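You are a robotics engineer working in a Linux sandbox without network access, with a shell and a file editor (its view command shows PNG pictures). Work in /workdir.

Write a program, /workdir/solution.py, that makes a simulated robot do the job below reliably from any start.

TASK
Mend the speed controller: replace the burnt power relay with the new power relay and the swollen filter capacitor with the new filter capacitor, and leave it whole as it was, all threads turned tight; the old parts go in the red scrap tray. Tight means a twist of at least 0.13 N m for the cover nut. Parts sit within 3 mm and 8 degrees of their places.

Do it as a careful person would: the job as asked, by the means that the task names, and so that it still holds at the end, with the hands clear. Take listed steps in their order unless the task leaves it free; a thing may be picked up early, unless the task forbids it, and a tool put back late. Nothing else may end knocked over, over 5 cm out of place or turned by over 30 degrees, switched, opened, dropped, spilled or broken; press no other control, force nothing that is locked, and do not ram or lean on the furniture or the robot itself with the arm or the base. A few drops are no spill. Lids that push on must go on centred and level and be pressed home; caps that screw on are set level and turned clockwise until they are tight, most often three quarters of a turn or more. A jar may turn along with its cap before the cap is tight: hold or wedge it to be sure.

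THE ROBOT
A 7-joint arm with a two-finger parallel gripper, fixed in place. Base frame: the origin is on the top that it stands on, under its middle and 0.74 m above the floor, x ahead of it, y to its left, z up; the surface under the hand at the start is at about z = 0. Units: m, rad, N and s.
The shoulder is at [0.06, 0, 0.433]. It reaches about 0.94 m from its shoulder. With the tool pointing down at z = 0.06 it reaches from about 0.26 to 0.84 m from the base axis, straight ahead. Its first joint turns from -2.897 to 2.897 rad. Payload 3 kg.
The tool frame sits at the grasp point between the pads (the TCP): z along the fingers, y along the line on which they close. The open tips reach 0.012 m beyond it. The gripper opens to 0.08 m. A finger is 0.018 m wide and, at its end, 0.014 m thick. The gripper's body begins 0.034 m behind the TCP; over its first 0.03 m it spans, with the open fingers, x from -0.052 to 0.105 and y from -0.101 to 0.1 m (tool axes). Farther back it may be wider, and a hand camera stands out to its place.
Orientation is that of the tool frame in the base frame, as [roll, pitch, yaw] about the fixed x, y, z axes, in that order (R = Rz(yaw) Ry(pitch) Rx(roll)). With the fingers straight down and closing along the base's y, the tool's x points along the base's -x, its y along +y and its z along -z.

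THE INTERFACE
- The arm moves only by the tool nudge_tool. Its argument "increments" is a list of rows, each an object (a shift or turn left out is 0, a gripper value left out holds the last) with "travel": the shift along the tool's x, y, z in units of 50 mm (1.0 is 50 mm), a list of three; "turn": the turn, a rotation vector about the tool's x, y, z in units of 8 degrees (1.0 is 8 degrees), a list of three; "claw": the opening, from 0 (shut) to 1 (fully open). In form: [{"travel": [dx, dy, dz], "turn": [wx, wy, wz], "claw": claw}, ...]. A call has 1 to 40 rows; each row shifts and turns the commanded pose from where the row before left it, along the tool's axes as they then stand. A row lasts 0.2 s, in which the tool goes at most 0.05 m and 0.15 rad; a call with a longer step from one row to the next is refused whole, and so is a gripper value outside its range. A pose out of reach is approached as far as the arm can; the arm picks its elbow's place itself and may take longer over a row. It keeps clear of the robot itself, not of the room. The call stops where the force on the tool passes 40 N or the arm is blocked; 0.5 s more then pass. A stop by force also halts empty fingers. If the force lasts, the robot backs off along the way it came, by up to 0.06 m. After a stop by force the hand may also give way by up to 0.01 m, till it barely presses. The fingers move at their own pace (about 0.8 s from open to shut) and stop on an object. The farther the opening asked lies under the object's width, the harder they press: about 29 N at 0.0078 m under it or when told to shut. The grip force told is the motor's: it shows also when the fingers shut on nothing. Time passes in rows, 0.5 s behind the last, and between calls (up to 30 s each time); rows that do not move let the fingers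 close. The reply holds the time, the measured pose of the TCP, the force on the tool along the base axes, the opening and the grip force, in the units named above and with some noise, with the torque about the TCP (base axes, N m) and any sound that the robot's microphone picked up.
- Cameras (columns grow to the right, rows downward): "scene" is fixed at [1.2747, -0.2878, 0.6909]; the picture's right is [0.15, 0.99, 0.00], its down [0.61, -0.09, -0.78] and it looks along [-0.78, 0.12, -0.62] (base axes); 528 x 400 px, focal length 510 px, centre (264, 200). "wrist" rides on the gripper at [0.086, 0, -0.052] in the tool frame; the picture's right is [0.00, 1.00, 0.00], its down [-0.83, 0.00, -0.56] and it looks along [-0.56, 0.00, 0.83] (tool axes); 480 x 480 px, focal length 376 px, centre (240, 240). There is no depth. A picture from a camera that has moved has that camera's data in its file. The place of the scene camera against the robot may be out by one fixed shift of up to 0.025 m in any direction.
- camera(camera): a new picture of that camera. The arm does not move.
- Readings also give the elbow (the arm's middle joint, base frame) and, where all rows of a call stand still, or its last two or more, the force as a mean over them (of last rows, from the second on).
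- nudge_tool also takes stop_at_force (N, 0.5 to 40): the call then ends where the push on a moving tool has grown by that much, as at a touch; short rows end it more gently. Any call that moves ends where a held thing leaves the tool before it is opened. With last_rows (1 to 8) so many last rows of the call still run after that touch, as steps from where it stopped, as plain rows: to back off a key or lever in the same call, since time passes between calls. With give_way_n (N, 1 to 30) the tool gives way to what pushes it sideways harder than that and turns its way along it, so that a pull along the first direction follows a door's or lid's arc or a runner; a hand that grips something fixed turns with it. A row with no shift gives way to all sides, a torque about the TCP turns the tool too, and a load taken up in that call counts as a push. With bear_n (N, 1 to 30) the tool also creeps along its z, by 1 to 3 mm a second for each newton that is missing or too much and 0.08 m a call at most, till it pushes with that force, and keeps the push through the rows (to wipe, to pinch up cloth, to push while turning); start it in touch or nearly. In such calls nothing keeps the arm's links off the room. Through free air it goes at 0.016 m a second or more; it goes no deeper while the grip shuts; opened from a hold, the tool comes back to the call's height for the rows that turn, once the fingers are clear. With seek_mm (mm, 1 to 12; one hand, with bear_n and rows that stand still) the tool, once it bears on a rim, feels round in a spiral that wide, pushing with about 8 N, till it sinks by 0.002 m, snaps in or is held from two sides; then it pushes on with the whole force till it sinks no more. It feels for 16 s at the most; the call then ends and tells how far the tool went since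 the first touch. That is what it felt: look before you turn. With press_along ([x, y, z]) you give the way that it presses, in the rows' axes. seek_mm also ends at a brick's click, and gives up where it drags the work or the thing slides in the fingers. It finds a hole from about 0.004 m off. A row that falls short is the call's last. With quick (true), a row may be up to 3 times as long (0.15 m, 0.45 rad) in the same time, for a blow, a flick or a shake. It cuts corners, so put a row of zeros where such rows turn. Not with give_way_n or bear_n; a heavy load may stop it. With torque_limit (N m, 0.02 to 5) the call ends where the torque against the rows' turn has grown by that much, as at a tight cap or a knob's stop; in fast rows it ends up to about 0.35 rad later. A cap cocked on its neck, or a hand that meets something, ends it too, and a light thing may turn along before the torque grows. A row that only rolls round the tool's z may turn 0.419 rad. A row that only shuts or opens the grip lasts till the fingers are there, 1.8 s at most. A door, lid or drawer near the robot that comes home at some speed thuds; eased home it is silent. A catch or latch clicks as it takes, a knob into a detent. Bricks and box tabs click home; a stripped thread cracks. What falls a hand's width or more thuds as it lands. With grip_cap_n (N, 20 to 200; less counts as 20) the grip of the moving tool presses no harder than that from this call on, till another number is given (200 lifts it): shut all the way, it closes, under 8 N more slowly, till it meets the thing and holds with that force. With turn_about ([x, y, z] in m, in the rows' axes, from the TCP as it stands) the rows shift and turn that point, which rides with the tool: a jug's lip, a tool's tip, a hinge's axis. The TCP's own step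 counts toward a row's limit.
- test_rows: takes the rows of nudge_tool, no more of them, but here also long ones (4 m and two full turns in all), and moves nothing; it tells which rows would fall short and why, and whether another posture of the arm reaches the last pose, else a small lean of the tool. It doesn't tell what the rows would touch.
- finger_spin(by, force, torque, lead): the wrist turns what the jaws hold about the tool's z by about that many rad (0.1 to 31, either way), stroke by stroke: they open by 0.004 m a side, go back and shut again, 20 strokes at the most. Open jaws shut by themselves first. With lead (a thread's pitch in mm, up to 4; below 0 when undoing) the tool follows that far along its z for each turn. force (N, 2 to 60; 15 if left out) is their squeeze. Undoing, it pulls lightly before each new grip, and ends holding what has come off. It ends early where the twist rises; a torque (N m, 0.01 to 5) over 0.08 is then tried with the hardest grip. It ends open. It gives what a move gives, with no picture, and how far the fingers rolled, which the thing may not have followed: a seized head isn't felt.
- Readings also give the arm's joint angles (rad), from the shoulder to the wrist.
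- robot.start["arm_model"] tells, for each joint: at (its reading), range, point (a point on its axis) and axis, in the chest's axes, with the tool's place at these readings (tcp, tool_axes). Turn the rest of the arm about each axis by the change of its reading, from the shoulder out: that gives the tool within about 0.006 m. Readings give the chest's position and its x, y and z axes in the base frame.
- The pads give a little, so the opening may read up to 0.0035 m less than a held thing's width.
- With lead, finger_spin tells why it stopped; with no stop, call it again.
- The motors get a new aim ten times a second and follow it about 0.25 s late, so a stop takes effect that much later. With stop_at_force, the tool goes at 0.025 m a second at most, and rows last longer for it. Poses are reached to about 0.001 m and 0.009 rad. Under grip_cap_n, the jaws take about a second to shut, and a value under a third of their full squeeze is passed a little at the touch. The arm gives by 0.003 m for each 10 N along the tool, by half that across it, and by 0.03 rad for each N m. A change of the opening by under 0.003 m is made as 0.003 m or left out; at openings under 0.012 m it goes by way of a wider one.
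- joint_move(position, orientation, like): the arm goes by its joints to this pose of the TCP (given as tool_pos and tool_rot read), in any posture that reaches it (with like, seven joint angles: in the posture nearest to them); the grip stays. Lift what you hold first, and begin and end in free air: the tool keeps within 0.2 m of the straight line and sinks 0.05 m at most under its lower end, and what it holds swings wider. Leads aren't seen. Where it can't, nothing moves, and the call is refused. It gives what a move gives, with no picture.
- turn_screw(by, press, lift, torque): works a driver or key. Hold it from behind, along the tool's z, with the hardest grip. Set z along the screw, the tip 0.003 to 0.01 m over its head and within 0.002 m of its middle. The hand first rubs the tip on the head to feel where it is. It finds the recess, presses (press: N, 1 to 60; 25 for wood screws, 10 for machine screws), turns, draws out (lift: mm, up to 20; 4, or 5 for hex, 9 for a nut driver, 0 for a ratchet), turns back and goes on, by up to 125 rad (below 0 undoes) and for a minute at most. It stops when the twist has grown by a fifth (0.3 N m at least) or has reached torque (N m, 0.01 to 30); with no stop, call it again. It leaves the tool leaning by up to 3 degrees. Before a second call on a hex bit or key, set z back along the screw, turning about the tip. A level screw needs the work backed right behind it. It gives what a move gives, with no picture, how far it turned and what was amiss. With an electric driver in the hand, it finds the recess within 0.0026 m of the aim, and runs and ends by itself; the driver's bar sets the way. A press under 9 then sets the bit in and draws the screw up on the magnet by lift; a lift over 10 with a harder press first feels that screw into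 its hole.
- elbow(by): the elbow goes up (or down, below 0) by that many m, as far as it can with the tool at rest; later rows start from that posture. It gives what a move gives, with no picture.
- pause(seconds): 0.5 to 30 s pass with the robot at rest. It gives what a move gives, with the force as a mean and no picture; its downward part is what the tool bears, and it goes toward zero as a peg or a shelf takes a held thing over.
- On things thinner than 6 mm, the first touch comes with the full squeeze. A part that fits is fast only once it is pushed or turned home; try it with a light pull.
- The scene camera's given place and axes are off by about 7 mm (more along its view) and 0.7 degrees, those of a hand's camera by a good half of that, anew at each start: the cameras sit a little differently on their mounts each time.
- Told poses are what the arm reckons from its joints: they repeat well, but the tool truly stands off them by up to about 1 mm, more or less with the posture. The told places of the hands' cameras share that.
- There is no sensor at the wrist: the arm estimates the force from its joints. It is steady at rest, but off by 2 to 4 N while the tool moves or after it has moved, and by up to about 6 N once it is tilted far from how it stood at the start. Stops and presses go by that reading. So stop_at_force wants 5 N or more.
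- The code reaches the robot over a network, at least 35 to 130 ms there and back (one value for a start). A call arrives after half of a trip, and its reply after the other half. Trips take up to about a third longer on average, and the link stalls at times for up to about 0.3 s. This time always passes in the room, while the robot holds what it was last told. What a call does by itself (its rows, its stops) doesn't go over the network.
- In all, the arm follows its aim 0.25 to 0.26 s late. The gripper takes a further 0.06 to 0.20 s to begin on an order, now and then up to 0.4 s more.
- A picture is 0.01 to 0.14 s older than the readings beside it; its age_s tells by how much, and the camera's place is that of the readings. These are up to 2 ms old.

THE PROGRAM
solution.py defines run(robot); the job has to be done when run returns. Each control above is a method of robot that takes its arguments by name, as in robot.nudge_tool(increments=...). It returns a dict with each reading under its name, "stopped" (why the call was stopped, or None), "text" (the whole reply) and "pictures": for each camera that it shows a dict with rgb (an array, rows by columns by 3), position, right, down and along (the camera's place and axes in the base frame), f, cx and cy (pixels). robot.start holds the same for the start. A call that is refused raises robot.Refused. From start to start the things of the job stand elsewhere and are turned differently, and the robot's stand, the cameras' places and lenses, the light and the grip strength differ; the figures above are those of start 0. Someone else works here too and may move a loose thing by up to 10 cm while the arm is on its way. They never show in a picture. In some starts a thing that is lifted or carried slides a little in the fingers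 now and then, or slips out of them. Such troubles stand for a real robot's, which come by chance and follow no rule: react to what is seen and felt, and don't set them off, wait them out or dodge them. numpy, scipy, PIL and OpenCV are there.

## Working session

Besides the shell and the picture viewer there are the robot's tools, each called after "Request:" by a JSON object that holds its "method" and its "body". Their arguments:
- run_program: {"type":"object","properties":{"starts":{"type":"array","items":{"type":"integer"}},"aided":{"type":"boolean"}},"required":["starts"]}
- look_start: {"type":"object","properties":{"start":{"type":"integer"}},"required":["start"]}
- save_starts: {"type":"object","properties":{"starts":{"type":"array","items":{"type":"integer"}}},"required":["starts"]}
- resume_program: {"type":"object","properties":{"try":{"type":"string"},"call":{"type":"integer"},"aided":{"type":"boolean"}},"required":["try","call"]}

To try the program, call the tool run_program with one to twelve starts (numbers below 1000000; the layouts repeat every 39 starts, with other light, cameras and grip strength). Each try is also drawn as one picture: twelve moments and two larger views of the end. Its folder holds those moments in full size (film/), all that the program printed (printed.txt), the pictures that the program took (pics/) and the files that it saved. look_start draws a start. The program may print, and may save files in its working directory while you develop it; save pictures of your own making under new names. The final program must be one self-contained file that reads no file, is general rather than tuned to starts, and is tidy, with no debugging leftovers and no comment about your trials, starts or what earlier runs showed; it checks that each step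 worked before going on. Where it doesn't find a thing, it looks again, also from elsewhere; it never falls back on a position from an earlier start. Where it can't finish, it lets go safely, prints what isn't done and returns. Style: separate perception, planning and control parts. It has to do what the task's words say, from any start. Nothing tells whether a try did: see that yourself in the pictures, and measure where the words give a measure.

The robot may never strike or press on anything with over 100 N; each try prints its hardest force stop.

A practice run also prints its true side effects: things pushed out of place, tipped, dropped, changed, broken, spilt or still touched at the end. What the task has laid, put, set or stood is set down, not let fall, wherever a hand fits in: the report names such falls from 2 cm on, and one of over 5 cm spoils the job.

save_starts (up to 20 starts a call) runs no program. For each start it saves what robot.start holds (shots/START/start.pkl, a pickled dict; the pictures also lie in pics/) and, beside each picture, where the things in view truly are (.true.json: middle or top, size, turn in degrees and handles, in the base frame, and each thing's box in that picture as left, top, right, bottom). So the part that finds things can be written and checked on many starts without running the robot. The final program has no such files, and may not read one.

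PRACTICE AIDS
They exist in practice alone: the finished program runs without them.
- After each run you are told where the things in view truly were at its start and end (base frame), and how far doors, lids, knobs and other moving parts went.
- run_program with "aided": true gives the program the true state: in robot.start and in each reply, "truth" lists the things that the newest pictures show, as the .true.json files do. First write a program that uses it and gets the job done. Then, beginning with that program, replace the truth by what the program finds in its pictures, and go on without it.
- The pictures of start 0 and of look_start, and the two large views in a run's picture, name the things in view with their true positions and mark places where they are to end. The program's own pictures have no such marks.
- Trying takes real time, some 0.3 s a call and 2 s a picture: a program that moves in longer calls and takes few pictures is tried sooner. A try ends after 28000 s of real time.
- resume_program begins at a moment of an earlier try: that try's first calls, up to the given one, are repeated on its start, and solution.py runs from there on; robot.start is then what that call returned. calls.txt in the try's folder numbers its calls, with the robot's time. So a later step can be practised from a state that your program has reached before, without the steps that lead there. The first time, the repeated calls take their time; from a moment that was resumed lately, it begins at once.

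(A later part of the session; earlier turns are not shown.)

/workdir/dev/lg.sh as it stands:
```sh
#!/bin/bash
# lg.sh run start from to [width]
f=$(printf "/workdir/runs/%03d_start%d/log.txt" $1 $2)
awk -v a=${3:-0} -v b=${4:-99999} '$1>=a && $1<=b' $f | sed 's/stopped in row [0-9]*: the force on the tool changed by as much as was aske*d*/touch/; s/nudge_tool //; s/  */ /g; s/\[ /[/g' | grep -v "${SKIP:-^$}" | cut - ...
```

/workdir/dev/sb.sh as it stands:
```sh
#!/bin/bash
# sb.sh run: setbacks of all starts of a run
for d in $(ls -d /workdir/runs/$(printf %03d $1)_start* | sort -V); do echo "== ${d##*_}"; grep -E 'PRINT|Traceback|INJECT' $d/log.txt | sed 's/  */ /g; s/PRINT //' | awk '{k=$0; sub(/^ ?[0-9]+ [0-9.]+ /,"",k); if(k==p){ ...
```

Request:
{"method": "run_program", "body": {"starts": [90,91,92,93,94,95,96,97,98,99,100,101], "aided": true}}

```text
start 90: the program ran to its end; ended at 1569 s after 997 calls; force stops 1, the hardest at 40 N; side effects: none; picture: runs/034_start90/film.png
truly, at the start (base frame, m): vented cover middle [0.704, -0.371, 0.055], turned 135.0 degrees; cover nut middle [0.749, -0.416, 0.083], turned 135.0 degrees; cover nut middle [0.658, -0.326, 0.083], turned 135.0 degrees; new power relay middle [0.644, -0.245, 0.018], turned -161.0 degrees; new filter capacitor middle [0.576, -0.186, 0.019], turned -143.0 degrees; red scrap tray top [0.545, -0.261, 0.012], turned -45.0 degrees; scrap tray middle [0.545, -0.261, 0.019], turned 135.0 degrees
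truly, at the end (base frame, m): vented cover middle [0.704, -0.37, 0.055], turned 135.0 degrees; cover nut middle [0.749, -0.415, 0.083], turned 89.0 degrees; cover nut middle [0.659, -0.325, 0.083], turned -41.0 degrees; burnt power relay middle [0.566, -0.283, 0.026], turned 120.0 degrees; swollen filter capacitor middle [0.524, -0.241, 0.029], turned -93.0 degrees; red scrap tray top [0.545, -0.261, 0.012], turned -45.0 degrees; scrap tray middle [0.545, -0.261, 0.019], turned 135.0 degrees; speed controller base middle [0.704, -0.37, 0.045], turned 135.0 degrees; repair jig middle [0.711, -0.364, 0.006], turned 135.0 degrees; speed controller leaflet middle [0.52, -0.57, 0.133], turned 123.0 degrees; yellow bench cloth middle [0.252, -0.306, 0.024], its own corners [[0.227, -0.371, 0.002], [0.161, -0.313, 0.021], [0.242, -0.212, 0.014], [0.285, -0.43, 0.001]], 17% lying open
The controller is mended. 1569s setbacks 1

start 91: the program ran to its end; ended at 1563 s after 920 calls; force stops 0; side effects: none; picture: runs/034_start91/film.png
truly, at the start (base frame, m): vented cover middle [0.81, 0.135, 0.055], turned 180.0 degrees; cover nut middle [0.874, 0.135, 0.083], turned -180.0 degrees; cover nut middle [0.746, 0.135, 0.083], turned -180.0 degrees; new power relay middle [0.654, 0.188, 0.018], turned 175.0 degrees; new filter capacitor middle [0.605, 0.211, 0.023], turned 180.0 degrees; red scrap tray top [0.62, 0.1, 0.012], turned 0.0 degrees; yellow bench cloth middle [0.445, -0.138, 0.024], its own corners [[0.473, -0.202, 0.002], [0.385, -0.207, 0.021], [0.371, -0.079, 0.014], [0.556, -0.203, 0.001]], 17% lying open; scrap tray middle [0.62, 0.1, 0.019], turned 180.0 degrees; speed controller leaflet middle [0.799, -0.147, 0.133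], turned 174.0 degrees
truly, at the end (base frame, m): vented cover middle [0.809, 0.134, 0.055], turned 180.0 degrees; cover nut middle [0.874, 0.134, 0.083], turned 85.0 degrees; cover nut middle [0.746, 0.135, 0.083], turned -153.0 degrees; burnt power relay middle [0.651, 0.099, 0.026], turned 0.0 degrees; swollen filter capacitor middle [0.592, 0.099, 0.029], turned -60.0 degrees; red scrap tray top [0.62, 0.099, 0.012], turned 0.0 degrees; scrap tray middle [0.62, 0.099, 0.019], turned 180.0 degrees; speed controller base middle [0.81, 0.134, 0.045], turned 180.0 degrees; repair jig middle [0.81, 0.144, 0.006], turned 180.0 degrees; speed controller leaflet middle [0.799, -0.147, 0.133], turned 174.0 degrees; yellow bench cloth middle [0.445, -0.138, 0.024], its own corners [[0.473, -0.202, 0.002], [0.385, -0.207, 0.021], [0.371, -0.079, 0.014], [0.556, -0.203, 0.001]], 17% lying open
The controller is mended. 1563s setbacks 2

start 92: the program ran to its end; ended at 1318 s after 873 calls; force stops 0; side effects: none; picture: runs/034_start92/film.png
truly, at the start (base frame, m): vented cover middle [0.336, 0.527, 0.055], turned -135.0 degrees; cover nut middle [0.381, 0.572, 0.083], turned -135.0 degrees; cover nut middle [0.291, 0.482, 0.083], turned -135.0 degrees; new power relay middle [0.452, 0.57, 0.018], turned 67.0 degrees; new filter capacitor middle [0.143, 0.457, 0.019], turned -40.0 degrees; red scrap tray top [0.226, 0.368, 0.012], turned 45.0 degrees; speed controller leaflet middle [0.521, 0.318, 0.133], turned -131.0 degrees; yellow bench cloth middle [0.27, 0.076, 0.024], its own corners [[0.336, 0.05, 0.002], [0.277, -0.016, 0.021], [0.177, 0.065, 0.014], [0.395, 0.108, 0.001]], 17% lying open; scrap tray middle [0.226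, 0.368, 0.019], turned -135.0 degrees
truly, at the end (base frame, m): vented cover middle [0.335, 0.525, 0.055], turned -135.0 degrees; cover nut middle [0.381, 0.57, 0.083], turned -154.0 degrees; cover nut middle [0.29, 0.48, 0.083], turned 124.0 degrees; burnt power relay middle [0.204, 0.344, 0.026], turned -120.0 degrees; swollen filter capacitor middle [0.246, 0.387, 0.029], turned -180.0 degrees; red scrap tray top [0.226, 0.366, 0.012], turned 45.0 degrees; scrap tray middle [0.226, 0.366, 0.019], turned -135.0 degrees; speed controller base middle [0.335, 0.525, 0.045], turned -135.0 degrees; repair jig middle [0.328, 0.532, 0.006], turned -135.0 degrees; speed controller leaflet middle [0.521, 0.318, 0.133], turned -131.0 degrees; yellow bench cloth middle [0.27, 0.076, 0.024], its own corners [[0.336, 0.05, 0.002], [0.277, -0.016, 0.021], [0.177, 0.065, 0.014], [0.395, 0.108, 0.001]], 17% lying open
The controller is mended. 1318s setbacks 0

start 93: the program ran to its end; ended at 1309 s after 873 calls; force stops 0; side effects: none; picture: runs/034_start93/film.png
truly, at the start (base frame, m): vented cover middle [0.66, 0.035, 0.055], turned 180.0 degrees; cover nut middle [0.724, 0.035, 0.083], turned -180.0 degrees; cover nut middle [0.596, 0.035, 0.083], turned -180.0 degrees; new power relay middle [0.792, 0.069, 0.018], turned 81.0 degrees; new filter capacitor middle [0.477, 0.137, 0.019], turned -99.0 degrees; red scrap tray top [0.47, 0.0, 0.012], turned 0.0 degrees; scrap tray middle [0.47, 0.0, 0.019], turned 180.0 degrees; speed controller base middle [0.66, 0.035, 0.045], turned 180.0 degrees; repair jig middle [0.66, 0.045, 0.006], turned 180.0 degrees
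truly, at the end (base frame, m): vented cover middle [0.658, 0.036, 0.055], turned 180.0 degrees; cover nut middle [0.722, 0.036, 0.083], turned 77.0 degrees; cover nut middle [0.594, 0.036, 0.083], turned -31.0 degrees; burnt power relay middle [0.438, 0.001, 0.026], turned 0.0 degrees; swollen filter capacitor middle [0.499, 0.0, 0.029], turned 120.0 degrees; red scrap tray top [0.469, 0.0, 0.012], turned 0.0 degrees; scrap tray middle [0.469, 0.0, 0.019], turned 180.0 degrees; speed controller base middle [0.658, 0.036, 0.045], turned 180.0 degrees; repair jig middle [0.659, 0.045, 0.006], turned 180.0 degrees; speed controller leaflet middle [0.659, -0.24, 0.133], turned 180.0 degrees; yellow bench cloth middle [0.295, -0.238, 0.024], its own corners [[0.323, -0.302, 0.002], [0.235, -0.307, 0.021], [0.221, -0.179, 0.014], [0.406, -0.303, 0.001]], 17% lying open
The controller is mended. 1309s setbacks 0

start 94: the program ran to its end; ended at 1365 s after 904 calls; force stops 1, the hardest at 40 N; side effects: none; picture: runs/034_start94/film.png
truly, at the start (base frame, m): vented cover middle [0.371, 0.562, 0.055], turned -135.0 degrees; cover nut middle [0.417, 0.607, 0.083], turned -135.0 degrees; cover nut middle [0.326, 0.517, 0.083], turned -135.0 degrees; new power relay middle [0.243, 0.497, 0.018], turned -177.0 degrees; new filter capacitor middle [0.159, 0.497, 0.019], turned -47.0 degrees; red scrap tray top [0.262, 0.403, 0.012], turned 45.0 degrees; yellow bench cloth middle [0.306, 0.111, 0.024], its own corners [[0.372, 0.085, 0.002], [0.313, 0.02, 0.021], [0.212, 0.101, 0.014], [0.431, 0.143, 0.001]], 17% lying open; speed controller leaflet middle [0.52, 0.378, 0.133], turned -137.0 degrees; scrap tray middle [0.262, 0.403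, 0.019], turned -135.0 degrees
truly, at the end (base frame, m): vented cover middle [0.37, 0.563, 0.055], turned -135.0 degrees; cover nut middle [0.416, 0.608, 0.083], turned 167.0 degrees; cover nut middle [0.325, 0.517, 0.083], turned 96.0 degrees; burnt power relay middle [0.283, 0.425, 0.026], turned -120.0 degrees; swollen filter capacitor middle [0.241, 0.381, 0.029], turned 180.0 degrees; red scrap tray top [0.261, 0.403, 0.012], turned 45.0 degrees; scrap tray middle [0.261, 0.403, 0.019], turned -135.0 degrees; speed controller base middle [0.37, 0.562, 0.045], turned -135.0 degrees; repair jig middle [0.364, 0.569, 0.006], turned -135.0 degrees; speed controller leaflet middle [0.52, 0.378, 0.133], turned -137.0 degrees; yellow bench cloth middle [0.306, 0.111, 0.024], its own corners [[0.372, 0.085, 0.002], [0.313, 0.02, 0.021], [0.212, 0.101, 0.014], [0.431, 0.143, 0.001]], 17% lying open
The controller is mended. 1365s setbacks 0

start 95: the program ran to its end; ended at 1462 s after 966 calls; force stops 1, the hardest at 40 N; side effects: none; picture: runs/034_start95/film.png
truly, at the start (base frame, m): vented cover middle [0.371, 0.491, 0.055], turned -135.0 degrees; cover nut middle [0.417, 0.537, 0.083], turned -135.0 degrees; cover nut middle [0.326, 0.446, 0.083], turned -135.0 degrees; new power relay middle [0.244, 0.521, 0.018], turned 16.0 degrees; new filter capacitor middle [0.138, 0.428, 0.019], turned -57.0 degrees; red scrap tray top [0.23, 0.353, 0.012], turned 117.0 degrees; scrap tray middle [0.23, 0.353, 0.019], turned -63.0 degrees; speed controller base middle [0.371, 0.491, 0.045], turned -135.0 degrees; repair jig middle [0.364, 0.498, 0.006], turned -135.0 degrees; speed controller leaflet middle [0.548, 0.274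, 0.133], turned -141.0 degrees
truly, at the end (base frame, m): vented cover middle [0.373, 0.493, 0.055], turned -135.0 degrees; cover nut middle [0.418, 0.537, 0.083], turned 131.0 degrees; cover nut middle [0.327, 0.447, 0.083], turned -169.0 degrees; burnt power relay middle [0.218, 0.382, 0.026], turned -60.0 degrees; swollen filter capacitor middle [0.245, 0.329, 0.029], turned 60.0 degrees; red scrap tray top [0.23, 0.354, 0.012], turned 117.0 degrees; scrap tray middle [0.23, 0.354, 0.019], turned -63.0 degrees; speed controller base middle [0.372, 0.492, 0.045], turned -135.0 degrees; repair jig middle [0.365, 0.499, 0.006], turned -135.0 degrees; speed controller leaflet middle [0.548, 0.274, 0.133], turned -141.0 degrees; yellow bench cloth middle [0.306, 0.04, 0.024], its own corners [[0.371, 0.015, 0.002], [0.313, -0.051, 0.021], [0.212, 0.03, 0.014], [0.431, 0.073, 0.001]], 17% lying open
The controller is mended. 1462s setbacks 1

start 96: the program ran to its end; ended at 1774 s after 1053 calls; force stops 0; side effects: none; picture: runs/034_start96/film.png
truly, at the start (base frame, m): vented cover middle [0.704, -0.371, 0.055], turned 135.0 degrees; cover nut middle [0.749, -0.416, 0.083], turned 135.0 degrees; cover nut middle [0.658, -0.326, 0.083], turned 135.0 degrees; new power relay middle [0.79, -0.248, 0.01], turned 59.0 degrees; new filter capacitor middle [0.618, -0.131, 0.019], turned -144.0 degrees; red scrap tray top [0.541, -0.234, 0.012], turned 130.0 degrees; scrap tray middle [0.541, -0.234, 0.019], turned -50.0 degrees
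truly, at the end (base frame, m): vented cover middle [0.705, -0.372, 0.055], turned 135.0 degrees; cover nut middle [0.75, -0.417, 0.083], turned 85.0 degrees; cover nut middle [0.66, -0.326, 0.083], turned -106.0 degrees; burnt power relay middle [0.561, -0.256, 0.026], turned 120.0 degrees; swollen filter capacitor middle [0.522, -0.209, 0.029], turned 90.0 degrees; red scrap tray top [0.542, -0.234, 0.012], turned 130.0 degrees; scrap tray middle [0.542, -0.234, 0.019], turned -50.0 degrees; speed controller base middle [0.705, -0.372, 0.045], turned 135.0 degrees; repair jig middle [0.711, -0.364, 0.006], turned 135.0 degrees; yellow bench cloth middle [0.252, -0.306, 0.024], its own corners [[0.227, -0.371, 0.002], [0.161, -0.313, 0.021], [0.242, -0.212, 0.014], [0.285, -0.43, 0.001]], 17% lying open; speed controller leaflet middle [0.535, -0.57, 0.133], turned 135.0 degrees
The controller is mended. 1774s setbacks 2

start 97: the program ran to its end; ended at 1422 s after 924 calls; force stops 1, the hardest at 40 N; side effects: none; picture: runs/034_start97/film.png
truly, at the start (base frame, m): vented cover middle [0.583, 0.35, 0.055], turned -135.0 degrees; cover nut middle [0.629, 0.395, 0.083], turned -135.0 degrees; cover nut middle [0.538, 0.305, 0.083], turned -135.0 degrees; new power relay middle [0.68, 0.46, 0.018], turned 156.0 degrees; new filter capacitor middle [0.264, 0.288, 0.011], turned -170.0 degrees; red scrap tray top [0.474, 0.191, 0.012], turned 45.0 degrees; yellow bench cloth middle [0.518, -0.101, 0.024], its own corners [[0.584, -0.127, 0.002], [0.525, -0.193, 0.021], [0.424, -0.112, 0.014], [0.643, -0.069, 0.001]], 17% lying open; scrap tray middle [0.474, 0.191, 0.019], turned -135.0 degrees; speed controller leaflet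 middle [0.798, 0.15, 0.133], turned -148.0 degrees
truly, at the end (base frame, m): vented cover middle [0.582, 0.349, 0.055], turned -135.0 degrees; cover nut middle [0.628, 0.394, 0.083], turned 9.0 degrees; cover nut middle [0.537, 0.304, 0.083], turned -28.0 degrees; burnt power relay middle [0.494, 0.212, 0.026], turned -150.0 degrees; swollen filter capacitor middle [0.451, 0.169, 0.029], turned 180.0 degrees; red scrap tray top [0.473, 0.19, 0.012], turned 45.0 degrees; scrap tray middle [0.473, 0.19, 0.019], turned -135.0 degrees; speed controller base middle [0.582, 0.349, 0.045], turned -135.0 degrees; repair jig middle [0.575, 0.356, 0.006], turned -135.0 degrees; speed controller leaflet middle [0.798, 0.15, 0.133], turned -148.0 degrees; yellow bench cloth middle [0.518, -0.101, 0.024], its own corners [[0.584, -0.127, 0.002], [0.525, -0.193, 0.021], [0.424, -0.112, 0.014], [0.643, -0.069, 0.001]], 17% lying open
The controller is mended. 1422s setbacks 3

start 98: the program ran to its end; ended at 5178 s after 3891 calls; force stops 0; side effects: mend old capacitor on the floor; picture: runs/034_start98/film.png
truly, at the start (base frame, m): vented cover middle [0.407, 0.527, 0.055], turned -135.0 degrees; cover nut middle [0.452, 0.572, 0.083], turned -135.0 degrees; cover nut middle [0.361, 0.481, 0.083], turned -135.0 degrees; new power relay middle [0.286, 0.471, 0.018], turned -83.0 degrees; new filter capacitor middle [0.186, 0.466, 0.019], turned -49.0 degrees; red scrap tray top [0.297, 0.368, 0.012], turned 45.0 degrees; scrap tray middle [0.297, 0.368, 0.019], turned -135.0 degrees; speed controller base middle [0.407, 0.527, 0.045], turned -135.0 degrees
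truly, at the end (base frame, m): vented cover middle [0.409, 0.526, 0.057], turned -136.0 degrees; cover nut middle [0.454, 0.571, 0.085], turned -65.0 degrees; cover nut middle [0.363, 0.481, 0.085], turned -158.0 degrees; burnt power relay middle [0.12, 0.492, 0.017], turned 151.0 degrees; red scrap tray top [0.159, 0.471, 0.011], turned -19.0 degrees; speed controller base middle [0.409, 0.525, 0.047], turned -136.0 degrees; repair jig middle [0.401, 0.534, 0.006], turned -135.0 degrees; scrap tray middle [0.158, 0.472, 0.018], turned 161.0 degrees; speed controller leaflet middle [0.601, 0.372, 0.133], turned -132.0 degrees
Not done: check the bench 5178s setbacks 21

start 99: the program ran to its end; ended at 1600 s after 988 calls; force stops 0; side effects: none; picture: runs/034_start99/film.png
truly, at the start (base frame, m): vented cover middle [0.407, 0.668, 0.055], turned -135.0 degrees; cover nut middle [0.452, 0.713, 0.083], turned -135.0 degrees; cover nut middle [0.361, 0.623, 0.083], turned -135.0 degrees; new power relay middle [0.455, 0.574, 0.018], turned 70.0 degrees; new filter capacitor middle [0.147, 0.689, 0.011], turned 105.0 degrees; red scrap tray top [0.241, 0.539, 0.012], turned -1.0 degrees; scrap tray middle [0.241, 0.539, 0.019], turned 179.0 degrees; yellow bench cloth middle [0.341, 0.217, 0.024], its own corners [[0.407, 0.191, 0.002], [0.348, 0.126, 0.021], [0.248, 0.207, 0.014], [0.466, 0.249, 0.001]], 17% lying open
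truly, at the end (base frame, m): vented cover middle [0.405, 0.668, 0.055], turned -135.0 degrees; cover nut middle [0.451, 0.713, 0.083], turned 17.0 degrees; cover nut middle [0.36, 0.623, 0.083], turned 71.0 degrees; burnt power relay middle [0.212, 0.54, 0.026], turned 0.0 degrees; swollen filter capacitor middle [0.273, 0.539, 0.029], turned -60.0 degrees; red scrap tray top [0.241, 0.54, 0.012], turned -1.0 degrees; scrap tray middle [0.241, 0.54, 0.019], turned 179.0 degrees; speed controller base middle [0.406, 0.668, 0.045], turned -135.0 degrees; repair jig middle [0.399, 0.675, 0.006], turned -135.0 degrees; speed controller leaflet middle [0.589, 0.451, 0.133], turned -138.0 degrees; yellow bench cloth middle [0.341, 0.217, 0.024], its own corners [[0.407, 0.191, 0.002], [0.348, 0.126, 0.021], [0.248, 0.207, 0.014], [0.466, 0.249, 0.001]], 17% lying open
The controller is mended. 1600s setbacks 3

start 100: the program ran to its end; ended at 1440 s after 1133 calls; force stops 0; side effects: none; picture: runs/034_start100/film.png
truly, at the start (base frame, m): vented cover middle [0.336, 0.668, 0.055], turned -135.0 degrees; cover nut middle [0.381, 0.713, 0.083], turned -135.0 degrees; cover nut middle [0.291, 0.623, 0.083], turned -135.0 degrees; new power relay middle [0.209, 0.707, 0.018], turned 23.0 degrees; new filter capacitor middle [0.091, 0.588, 0.019], turned -52.0 degrees; red scrap tray top [0.19, 0.53, 0.012], turned 163.0 degrees; scrap tray middle [0.19, 0.53, 0.019], turned -17.0 degrees
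truly, at the end (base frame, m): vented cover middle [0.04, 0.441, 0.035], turned -45.0 degrees; cover nut middle [0.117, 0.688, 0.007], turned -102.0 degrees; cover nut middle [0.173, 0.632, 0.015], turned 49.0 degrees; new power relay middle [0.339, 0.699, 0.046], turned -135.0 degrees; new filter capacitor middle [0.063, 0.637, 0.015], turned 49.0 degrees; burnt power relay middle [0.162, 0.539, 0.026], turned -31.0 degrees; swollen filter capacitor middle [0.218, 0.521, 0.029], turned 120.0 degrees; red scrap tray top [0.19, 0.53, 0.012], turned 163.0 degrees; scrap tray middle [0.19, 0.53, 0.019], turned -17.0 degrees; speed controller base middle [0.336, 0.668, 0.045], turned -135.0 degrees; repair jig middle [0.329, 0.675, 0.006], turned -135.0 degrees; speed controller leaflet middle [0.529, 0.461, 0.133], turned -123.0 degrees
Not done: fit the new capacitor; put the cover back; tighten 1440s setbacks 10

start 101: the program ran to its end; ended at 1580 s after 937 calls; force stops 1, the hardest at 40 N; side effects: none; picture: runs/034_start101/film.png
truly, at the start (base frame, m): vented cover middle [0.704, -0.371, 0.055], turned 135.0 degrees; cover nut middle [0.749, -0.416, 0.083], turned 135.0 degrees; cover nut middle [0.658, -0.326, 0.083], turned 135.0 degrees; new power relay middle [0.777, -0.243, 0.014], turned 42.0 degrees; new filter capacitor middle [0.634, -0.162, 0.019], turned -173.0 degrees; red scrap tray top [0.536, -0.266, 0.012], turned -9.0 degrees; yellow bench cloth middle [0.252, -0.306, 0.024], its own corners [[0.227, -0.371, 0.002], [0.161, -0.313, 0.021], [0.242, -0.212, 0.014], [0.285, -0.43, 0.001]], 17% lying open
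truly, at the end (base frame, m): vented cover middle [0.704, -0.372, 0.055], turned 135.0 degrees; cover nut middle [0.749, -0.417, 0.083], turned 91.0 degrees; cover nut middle [0.659, -0.326, 0.083], turned 78.0 degrees; burnt power relay middle [0.507, -0.263, 0.026], turned 180.0 degrees; swollen filter capacitor middle [0.564, -0.27, 0.029], turned 120.0 degrees; red scrap tray top [0.536, -0.266, 0.012], turned -9.0 degrees; scrap tray middle [0.536, -0.266, 0.019], turned 171.0 degrees; speed controller base middle [0.704, -0.371, 0.045], turned 135.0 degrees; repair jig middle [0.711, -0.364, 0.006], turned 135.0 degrees; speed controller leaflet middle [0.537, -0.56, 0.133], turned 136.0 degrees; yellow bench cloth middle [0.252, -0.306, 0.024], its own corners [[0.227, -0.371, 0.002], [0.161, -0.313, 0.021], [0.242, -0.212, 0.014], [0.285, -0.43, 0.001]], 17% lying open
The controller is mended. 1580s setbacks 0
```

```bash
cd /workdir; dev/sb.sh 34
```

```text
== start90
306 fit the new relay: the new relay SLIP
== start91
331 fit the new relay: the new relay SLIP x2
== start92
== start93
== start94
== start95
796 tighten the second nut: the second nut GONE
== start96
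237 take off the cover: the cover SLIP
668 put the cover back: the cover SLIP
== start97
171 take off the cover: the cover SLIP
306 fit the new relay: the new relay GONE
506 fit the new capacitor: the new capacitor SLIP
== start98
402 fit the new capacitor: the jaws missed the new capacitor
447 fit the new capacitor: something is in the way under the new capacitor
528 fit the new capacitor: the new capacitor SLIP
851 put the cover back: the cover does not go in x8
2808 check the bench: the swollen capacitor is nowhere to be seen x10
3891 Not done: check the bench
== start99
234 take off the cover: something is in the way under the cover
238 take off the cover: the hand gets to no place for the cover
775 tighten the second nut: the jaws missed the second nut
== start100
455 fit the new capacitor: the new capacitor is nowhere to be seen x10
1133 Not done: fit the new capacitor; put the cover back; tighten
== start101
```

```bash
cd /workdir; SKIP='stroke\|creep\|lower left\|worn\|lettering' dev/lg.sh 34 98 335 620 210 | head -120
```

```text
 335 549.4 ! touch F [-1.7, 1.1, 1.5] z 0.0568 o 0.0194
 336 550.5 release [-23. -20.4 56.7] up179 yaw-0
 339 555.5 ! touch F [-1.3, -0.4, 2.0] z 0.0735 o 0.0
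 341 559.0 ! touch snap F [-1.6, -0.9, 1.2] z 0.0724 o 0.0
 343 561.3 STEP scrap the swollen capacitor
 353 571.0 take_stock cover [-159.8 19.6 36. ] up0 yaw90 err[0.4 -1.4 0. ] t0 | scrap tray [190.6 35.6 19. ] up0 yaw-0 err[0.8 -1.3 0. ] t0 | first nut [59.1 -170.5 6.5] up0 yaw-75 err[1.2 0.4 -0.5] t0 | second
 353 571.0 pick swollen capacitor
 357 575.9 recheck swollen capacitor [26.8 -19.2 47. ] up0 yaw0 err[1. -1.8 -2. ] t0 m0.71
 361 582.4 ! pop F [-0.8, 0.3, 0.9] z 0.0573 o 0.0207
 361 582.4 grip o0.0207 f38.1 tilt-0 askew0 planned[-0. -0.2 10.3]
 364 584.9 measure_load [-2.5 -0.3 11.7] pitch-0.6 m0.61 swollen capacitor [24.8 -20.7 80.3] up1 yaw-0 err[0.3 0.7 -3.7] t0
 364 584.9 put_down
 371 591.8 measure_load [-2.5 -0.5 11.8] pitch-0.7 m0.60 swollen capacitor [220.3 35.8 62. ] up0 yaw-45 err[0.8 0.5 -3. ] t1
 373 595.7 ! touch F [-1.7, -1.0, 1.8] z 0.0373 o 0.0207
 374 596.8 release [223.1 35.3 37.2] up179 yaw5
 375 598.2 STEP fit the new capacitor
 375 598.2 plug_in new capacitor
 375 598.2 take_upright new capacitor
 385 607.4 take_stock cover [-159.8 19.6 36. ] up0 yaw90 err[0.4 -1.4 0. ] t0 | scrap tray [190.6 35.6 19. ] up0 yaw-0 err[0.8 -1.3 0. ] t0 | first nut [59.1 -170.5 6.5] up0 yaw-75 err[1.2 0.4 -0.5] t0 | second
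 385 607.4 inspect new capacitor
 394 620.1 = new capacitor [201.1 -112.1 19. ] up90 yaw-173 err[0.9 -1.3 -0. ] t90
 394 620.1 lay_better new capacitor
 394 620.1 pick new capacitor
 398 629.0 recheck new capacitor [201.3 -112.8 19. ] up90 yaw-172 err[0.4 -0.9 -0. ] t90 m1.0
 402 635.4 PRINT fit the new capacitor: the jaws missed the new capacitor
 402 635.4 let_go
 405 639.5 plug_in new capacitor
 405 639.5 take_upright new capacitor
 415 648.5 take_stock cover [-159.8 19.6 36. ] up0 yaw90 err[0.4 -1.4 0. ] t0 | scrap tray [190.6 35.6 19. ] up0 yaw-0 err[0.8 -1.3 0. ] t0 | first nut [59.1 -170.5 6.5] up0 yaw-75 err[1.2 0.4 -0.5] t0 | second
 415 648.5 inspect new capacitor
 424 660.7 = new capacitor [166. -25.6 19. ] up90 yaw-100 err[0.9 -1.7 -0. ] t90
 424 660.7 lay_better new capacitor
 424 660.7 pick new capacitor
 428 672.5 recheck new capacitor [166.4 -25.5 19. ] up90 yaw-100 err[0.7 -2. -0. ] t90 m0.96
 432 683.4 grip o0.0235 f37.7 tilt0 askew14 planned[-0.1 0.1 6.6]
 435 686.0 measure_load [-0.3 0.8 5.9] pitch-91.5 m0.69 new capacitor [166.4 -26.6 54. ] up91 yaw-86 err[-0.1 -1.3 0. ] t89
 435 686.0 put_down
 440 692.3 measure_load [4.4 1.5 0.7] pitch-91.7 m0.04 new capacitor [162. -85.9 58.2] up91 yaw20 err[14.1 -3.1 5.2] t89
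 441 694.2 ! touch F [-9.6, -6.7, 3.2] z 0.0412 o 0.0299
 442 695.3 ! touch F [-8.3, -5.5, 2.6] z 0.0397 o 0.0292
 443 696.4 ! touch F [-8.7, -5.9, 2.6] z 0.038 o 0.0289
 444 697.6 ! touch F [-1.7, 0.2, -1.7] z 0.036 o 0.0235
 445 698.8 ! touch F [-1.4, 0.2, 0.4] z 0.034 o 0.0235
 446 699.9 ! touch F [-1.8, 1.3, -0.5] z 0.0329 o 0.0235
 447 701.0 ! touch F [-1.5, -0.4, 2.0] z 0.0322 o 0.0235
 447 701.0 PRINT fit the new capacitor: something is in the way under the new capacitor
 447 701.0 let_go
 451 704.7 measure_load [-7.9 1.1 6.8] pitch-92.5 m0.82 new capacitor [172.4 -101.5 100.1] up92 yaw18 err[0.8 -0.5 0.1] t90
 451 704.7 put_down
 454 710.8 measure_load [-10.6 1.1 8.6] pitch-90.4 m0.74 new capacitor [338.1 -128.2 43.6] up88 yaw-135 err[2.7 -0.7 -1.4] t88
 456 714.0 ! touch F [-2.4, -1.4, 0.2] z 0.0229 o 0.0235
 457 715.3 ! touch F [-1.6, -0.6, 1.0] z 0.0227 o 0.0235
 458 716.9 release [346.9 -135.8 22.7] up177 yaw-45
 459 718.3 plug_in new capacitor
 459 718.3 take_upright new capacitor
 469 727.8 take_stock cover [-159.8 19.6 36. ] up0 yaw90 err[-0.6 -1.4 0. ] t0 | scrap tray [408. -115. 11.] up0 yaw135 | first nut [59.1 -170.5 6.5] up0 yaw-75 err[1.2 0.4 -0.5] t0 | second nut [259.5 -70.5 14
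 469 727.8 inspect new capacitor
 478 742.1 = new capacitor [339.3 -129.7 11. ] up90 yaw-134 err[0.8 -1.4 0. ] t90
 478 742.1 lay_better new capacitor
 478 742.1 pick new capacitor
 482 748.5 recheck new capacitor [339. -129.5 11. ] up90 yaw-134 err[1.1 -1.4 0. ] t90 m0.64
 486 759.3 grip o0.0235 f38.4 tilt0 askew0 planned[-0.1 0.4 6.8]
 489 761.8 measure_load [-1.4 -1.8 8. ] pitch90.7 m0.68 new capacitor [338.8 -131.7 43.6] up91 yaw-134 err[-0.3 0.4 -1.4] t90
 489 761.8 put_down
 492 768.5 measure_load [-1. -1.6 7.9] pitch90.1 m0.52 new capacitor [180.1 -90.1 53.8] up89 yaw-14 err[0.4 -1. -0.2] t90
 494 772.3 ! touch F [-3.5, 0.5, 1.6] z 0.0266 o 0.0235
 495 773.5 release [178.3 -91. 26.5] up179 yaw-105
 506 784.5 take_stock cover [-159.8 19.6 36. ] up0 yaw90 err[-0.6 -1.4 0. ] t0 | scrap tray [133.5 -38.2 22.5] up3 yaw75 err[1.1 -1.8 1.5] t3 | first nut [59.1 -170.5 6.5] up0 yaw-75 err[1.2 0.4 -0.5] t0 | seco
 506 784.5 inspect new capacitor
 515 798.4 = new capacitor [180.2 -90.1 19. ] up90 yaw-15 err[1.3 -1. -0. ] t90
 515 798.4 lay_better new capacitor
 515 798.4 pick new capacitor
 519 813.2 recheck new capacitor [180.1 -90.4 19. ] up90 yaw-15 err[1.2 -0.7 -0. ] t90 m0.76
 523 824.1 grip o0.0231 f37.6 tilt0 askew0 planned[-0.2 -0.4 11.2]
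 526 826.7 measure_load [0.1 -1.6 12.1] pitch90.3 m0.55 new capacitor [181.7 -91.5 51.7] up90 yaw-15 err[0.3 -1.1 -0.3] t90
 526 826.7 put_down
 528 835.6 ! joint_move thud F [-1.3, 0.7, -0.8] z 0.0889 o 0.0
 528 835.6 PRINT fit the new capacitor: the new capacitor slipped out of the fingers
 528 835.6 let_go
 531 839.4 plug_in new capacitor
 531 839.4 take_upright new capacitor
 541 850.2 take_stock cover [-159.8 19.6 36. ] up0 yaw90 err[-0.6 -1.4 0. ] t0 | scrap tray [215.4 -134.9 19.3] up6 yaw116 err[0.8 -1.2 0.3] t6 | first nut [59.1 -170.5 6.5] up0 yaw-75 err[1.2 0.4 -0.5] t0 | se
 550 862.7 take_stock cover [-159.8 19.6 36. ] up0 yaw90 err[-0.6 -1.4 0. ] t0 | scrap tray [215.4 -134.9 19.3] up6 yaw116 err[0.8 -1.2 0.3] t6 | first nut [59.1 -170.5 6.5] up0 yaw-75 err[1.2 0.4 -0.5] t0 | se
 559 871.3 take_stock cover [-159.8 19.6 36. ] up0 yaw90 err[-0.6 -1.4 0. ] t0 | scrap tray [215.4 -134.9 19.3] up6 yaw116 err[0.8 -1.2 0.3] t6 | first nut [59.1 -170.5 6.5] up0 yaw-75 err[1.2 0.4 -0.5] t0 | se
 568 886.2 take_stock cover [-159.8 19.6 36. ] up0 yaw90 err[-0.6 -1.4 0. ] t0 | scrap tray [215.4 -134.9 19.3] up6 yaw116 err[0.8 -1.2 0.3] t6 | first nut [59.1 -170.5 6.5] up0 yaw-75 err[1.2 0.4 -0.5] t0 | se
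 568 886.2 inspect new capacitor
 577 900.8 = new capacitor [344.7 -78. 11. ] up90 yaw-17 err[1.4 -0.9 -0. ] t90
 577 900.8 lay_better new capacitor
 577 900.8 pick new capacitor
 581 905.1 recheck new capacitor [344.6 -78.7 11. ] up90 yaw-17 err[1.1 -0.2 -0. ] t90 m0.38
 585 911.5 grip o0.0207 f38.1 tilt-24 askew0 planned[-0.1 -0.4 6. ]
 588 914.0 measure_load [0.9 -0.4 7.8] pitch60.0 m0.59 new capacitor [345. -79. 44.1] up84 yaw-17 err[-0.5 -0.3 -1.9] t90
 588 914.0 put_down
 593 923.7 measure_load [0.1 -0.4 8.3] pitch59.5 m0.88 new capacitor [219.7 10.1 59. ] up12 yaw75 err[-0.9 -1.8 -2. ] t19
 595 927.6 ! touch F [0.7, 0.0, 0.6] z 0.0293 o 0.0207
 596 928.8 release [213.8 11.6 29.2] up133 yaw-15
 607 939.6 take_stock cover [-159.8 19.6 36. ] up0 yaw90 err[-0.6 -1.4 0. ] t0 | scrap tray [215.4 -134.9 19.3] up6 yaw116 | first nut [59.1 -170.5 6.5] up0 yaw-75 err[1.2 0.4 -0.5] t0 | second nut [259.5 -70.5
 616 949.1 take_stock cover [-159.8 19.6 36. ] up0 yaw90 err[-0.6 -1.4 0. ] t0 | scrap tray [215.4 -134.9 19.3] up6 yaw116 err[0.8 -1.2 0.3] t6 | first nut [59.1 -170.5 6.5] up0 yaw-75 err[1.2 0.4 -0.5] t0 | se
```

```bash
cd /workdir; grep -E "take_stock|STEP" runs/034_start100/log.txt | sed 's/  */ /g' | awk '$1<470' | sed 's/cover \[[^|]*|//; s/scrap tray \[[^|]*|//' | cut -c1-420; SKIP='stroke\|creep\|lower left\|worn\|lettering' dev/lg.sh 34 100 330 400 160
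```

```text
 0 0.0 STEP find the controller
 26 35.0 take_stock  new relay [ 61.9 -117.2 18. ] up90 yaw158 err[-0.1 0.4 -0. ] t90 | new capacitor [ 229.9 -116.5 19. ] up90 yaw-27 err[-0.3 0. -0. ] t90
 26 35.0 STEP take off the first nut
 95 178.2 STEP take off the second nut
 159 308.6 STEP take off the cover
 169 318.1 take_stock  first nut [139.8 -90.1 14.5] up0 yaw-135 err[ 0. 1.1 -0.5] t0 | second nut [ 140.3 -170.1 6.5] up0 yaw-75 err[-1. 1.3 -0.5] t0 | new relay [ 61.9 -117.2 18. ] up90 yaw158 err[-0.1 0.4 -0. ] t90 | new capacitor [ 229.9 -116.5 19. ] up90 yaw-27 err[ 1.7 0. -0. ] t90
 189 357.8 STEP scrap the burnt relay
 199 366.9 take_stock   first nut [139.8 -90.1 14.5] up0 yaw-135 err[ 0. 1.1 -0.5] t0 | second nut [ 140.3 -170.1 6.5] up0 yaw-75 err[-1. 1.3 -0.5] t0 | new relay [ 61.9 -117.2 18. ] up90 yaw158 err[-0.1 0.4 -0. ] t90 | new capacitor [ 229.9 -116.5 19. ] up90 yaw-27 err[ 1.7 0. -0. ] t90
 221 396.9 STEP fit the new relay
 231 406.5 take_stock   first nut [139.8 -90.1 14.5] up0 yaw-135 err[ 0. 1.1 -0.5] t0 | second nut [ 140.3 -170.1 6.5] up0 yaw-75 err[-1. 1.3 -0.5] t0 | new relay [ 61.9 -117.2 18. ] up90 yaw158 err[-0.1 0.4 -0. ] t90 | new capacitor [ 229.9 -116.5 19. ] up90 yaw-27 err[ 1.7 0. -0. ] t90 | burnt relay [214.1 -31.8 26. ] up0 yaw105
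 270 459.1 take_stock   first nut [139.8 -90.1 14.5] up0 yaw-135 err[ 0. 1.1 -0.5] t0 | second nut [ 140.3 -170.1 6.5] up0 yaw-75 err[-1. 1.3 -0.5] t0 | new relay [ 79. -89.9 22. ] up0 yaw-135 err[3.1 1. 0. ] t0 | new capacitor [ 229.9 -116.5 19. ] up90 yaw-27 err[ 1.7 0. -0. ] t90 | burnt relay [214.1 -31.8 26. ] up0 yaw105
 311 518.4 STEP scrap the swollen capacitor
 321 527.7 take_stock   first nut [139.8 -90.1 14.5] up0 yaw-135 err[ 0. 1.1 -0.5] t0 | second nut [ 140.3 -170.1 6.5] up0 yaw-75 err[-1. 1.3 -0.5] t0 | new capacitor [ 229.9 -116.5 19. ] up90 yaw-27 err[ 1.7 0. -0. ] t90 | burnt relay [214.1 -31.8 26. ] up0 yaw105 err[-0.2 0.3 0. ] t0
 343 556.1 STEP fit the new capacitor
 353 566.0 take_stock   first nut [139.8 -90.1 14.5] up0 yaw-135 err[ 0. 1.1 -0.5] t0 | second nut [ 140.3 -170.1 6.5] up0 yaw-75 err[-1. 1.3 -0.5] t0 | new capacitor [ 229.9 -116.5 19. ] up90 yaw-27 err[ 1.7 0. -0. ] t90 | burnt relay [214.1 -31.8 26. ] up0 yaw105 | swollen capacitor [187. 20.7 27. ] up0 yaw-105
 392 621.7 take_stock   first nut [139.8 -90.1 14.5] up0 yaw-135 err[ 0. 1.1 -0.5] t0 | second nut [ 140.3 -170.1 6.5] up0 yaw-75 err[-1. 1.3 -0.5] t0 | new capacitor LOST | burnt relay [214.1 -31.8 26. ] up0 yaw105 | swollen capacitor [187. 20.7 27. ] up0 yaw-105
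 401 632.5 take_stock   first nut [139.8 -90.1 14.5] up0 yaw-135 err[ 0. 1.1 -0.5] t0 | second nut [ 140.3 -170.1 6.5] up0 yaw-75 err[-1. 1.3 -0.5] t0 | new capacitor LOST | burnt relay [214.1 -31.8 26. ] up0 yaw105 err[-0.2 0.3 0. ] t0 | swollen capacitor [187. 20.7 27. ] up0 yaw-105 err[ 0.1 0.5 -2. ] t0
 410 644.5 take_stock   first nut [139.8 -90.1 14.5] up0 yaw-135 err[ 0. 1.1 -0.5] t0 | second nut [ 140.3 -170.1 6.5] up0 yaw-75 err[-1. 1.3 -0.5] t0 | new capacitor LOST | burnt relay [214.1 -31.8 26. ] up0 yaw105 | swollen capacitor [187. 20.7 27. ] up0 yaw-105
 419 654.8 take_stock   first nut [139.8 -90.1 14.5] up0 yaw-135 err[ 0. 1.1 -0.5] t0 | second nut [ 140.3 -170.1 6.5] up0 yaw-75 err[-1. 1.3 -0.5] t0 | new capacitor LOST | burnt relay [214.1 -31.8 26. ] up0 yaw105 err[-0.2 0.3 0. ] t0 | swollen capacitor [187. 20.7 27. ] up0 yaw-105 err[ 0.1 0.5 -2. ] t0
 428 663.4 take_stock   first nut [139.8 -90.1 14.5] up0 yaw-135 err[ 0. 1.1 -0.5] t0 | second nut [ 140.3 -170.1 6.5] up0 yaw-75 err[-1. 1.3 -0.5] t0 | new capacitor LOST | burnt relay [214.1 -31.8 26. ] up0 yaw105 | swollen capacitor [187. 20.7 27. ] up0 yaw-105
 437 672.7 take_stock   first nut [139.8 -90.1 14.5] up0 yaw-135 err[ 0. 1.1 -0.5] t0 | second nut [ 140.3 -170.1 6.5] up0 yaw-75 err[-1. 1.3 -0.5] t0 | new capacitor LOST | burnt relay [214.1 -31.8 26. ] up0 yaw105 err[-0.2 0.3 0. ] t0 | swollen capacitor [187. 20.7 27. ] up0 yaw-105 err[ 0.1 0.5 -2. ] t0
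 446 684.7 take_stock   first nut [139.8 -90.1 14.5] up0 yaw-135 err[ 0. 1.1 -0.5] t0 | second nut [ 140.3 -170.1 6.5] up0 yaw-75 err[-1. 1.3 -0.5] t0 | new capacitor LOST | burnt relay [214.1 -31.8 26. ] up0 yaw105 | swollen capacitor [187. 20.7 27. ] up0 yaw-105
 455 694.8 take_stock   first nut [139.8 -90.1 14.5] up0 yaw-135 err[ 0. 1.1 -0.5] t0 | second nut [ 140.3 -170.1 6.5] up0 yaw-75 err[-1. 1.3 -0.5] t0 | new capacitor LOST | burnt relay [214.1 -31.8 26. ] up0 yaw105 err[-0.2 0.3 0. ] t0 | swollen capacitor [187. 20.7 27. ] up0 yaw-105 err[ 0.1 0.5 -2. ] t0
 467 705.7 take_stock   first nut [139.8 -90.1 14.5] up0 yaw-135 err[ 0. 1.1 -0.5] t0 | second nut [ 140.3 -170.1 6.5] up0 yaw-75 err[-1. 1.3 -0.5] t0 | new capacitor LOST | burnt relay [214.1 -31.8 26. ] up0 yaw105 | swollen capacitor [187. 20.7 27. ] up0 yaw-105
 330 540.9 ! pop F [0.5, 1.3, -0.8] z 0.0921 o 0.021
 332 541.7 measure_load [-2.3 -0.3 12.1] pitch-0.5 m0.57 swollen capacitor [24.8 -20.9 80.5] up1 yaw-0 err[-0.8 2.6 -2.5] t0
 332 541.7 put_down
 339 549.3 measure_load [-2.2 -0.2 12.2] pitch-1.4 m0.46 swollen capacitor [187.3 21.1 61.8] up1 yaw-105 err[0.2 -0. -3.2] t1
 341 553.0 ! touch F [0.8, 1.3, 0.4] z 0.0379 o 0.021
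 342 554.7 release [188.1 18.7 37.9] up179 yaw-55
 343 556.1 STEP fit the new capacitor
 343 556.1 plug_in new capacitor
 343 556.1 take_upright new capacitor
 353 566.0 take_stock cover [369.7 -49.8 28. ] up0 yaw90 err[-0.8 0.8 -0. ] t0 | scrap tray [200.9 -5.9 19. ] up0 yaw118 | first nut [139.8 -90.1 14.5] up0 yaw-
 353 566.0 inspect new capacitor
 362 578.8 = new capacitor [232.1 -117.9 19. ] up90 yaw-26 err[-0.9 -0.6 -0. ] t90
 362 578.8 lay_better new capacitor
 362 578.8 pick new capacitor
 366 587.9 recheck new capacitor [232.4 -117.3 19. ] up90 yaw-27 err[-0.6 -1.2 -0. ] t90 m0.84
 370 594.3 grip o0.021 f25.5 tilt44 askew0 planned[-1.4 -0.2 7.9]
 373 596.8 measure_load [-4.2 -0.4 8.9] pitch-45.7 m0.48 new capacitor [231. -118.3 51.2] up90 yaw-27 err[-0.4 0.4 -1.8] t90
 373 596.8 put_down
 378 605.1 measure_load [-5. -0.2 6.9] pitch-44.4 m0.58 new capacitor [219.4 -170. 54.2] up12 yaw105 err[-1.8 -0.8 1.2] t13
 380 609.0 ! touch F [-1.2, 1.1, 2.7] z 0.0214 o 0.021
 381 610.2 release [212.4 -171.7 21.3] up147 yaw-165
 392 621.7 take_stock cover [369.7 -49.8 28. ] up0 yaw90 err[-0.8 0.8 -0. ] t0 | scrap tray [200.9 -5.9 19. ] up0 yaw118 err[-0.5 0.4 0. ] t0 | first nut [139.8
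```

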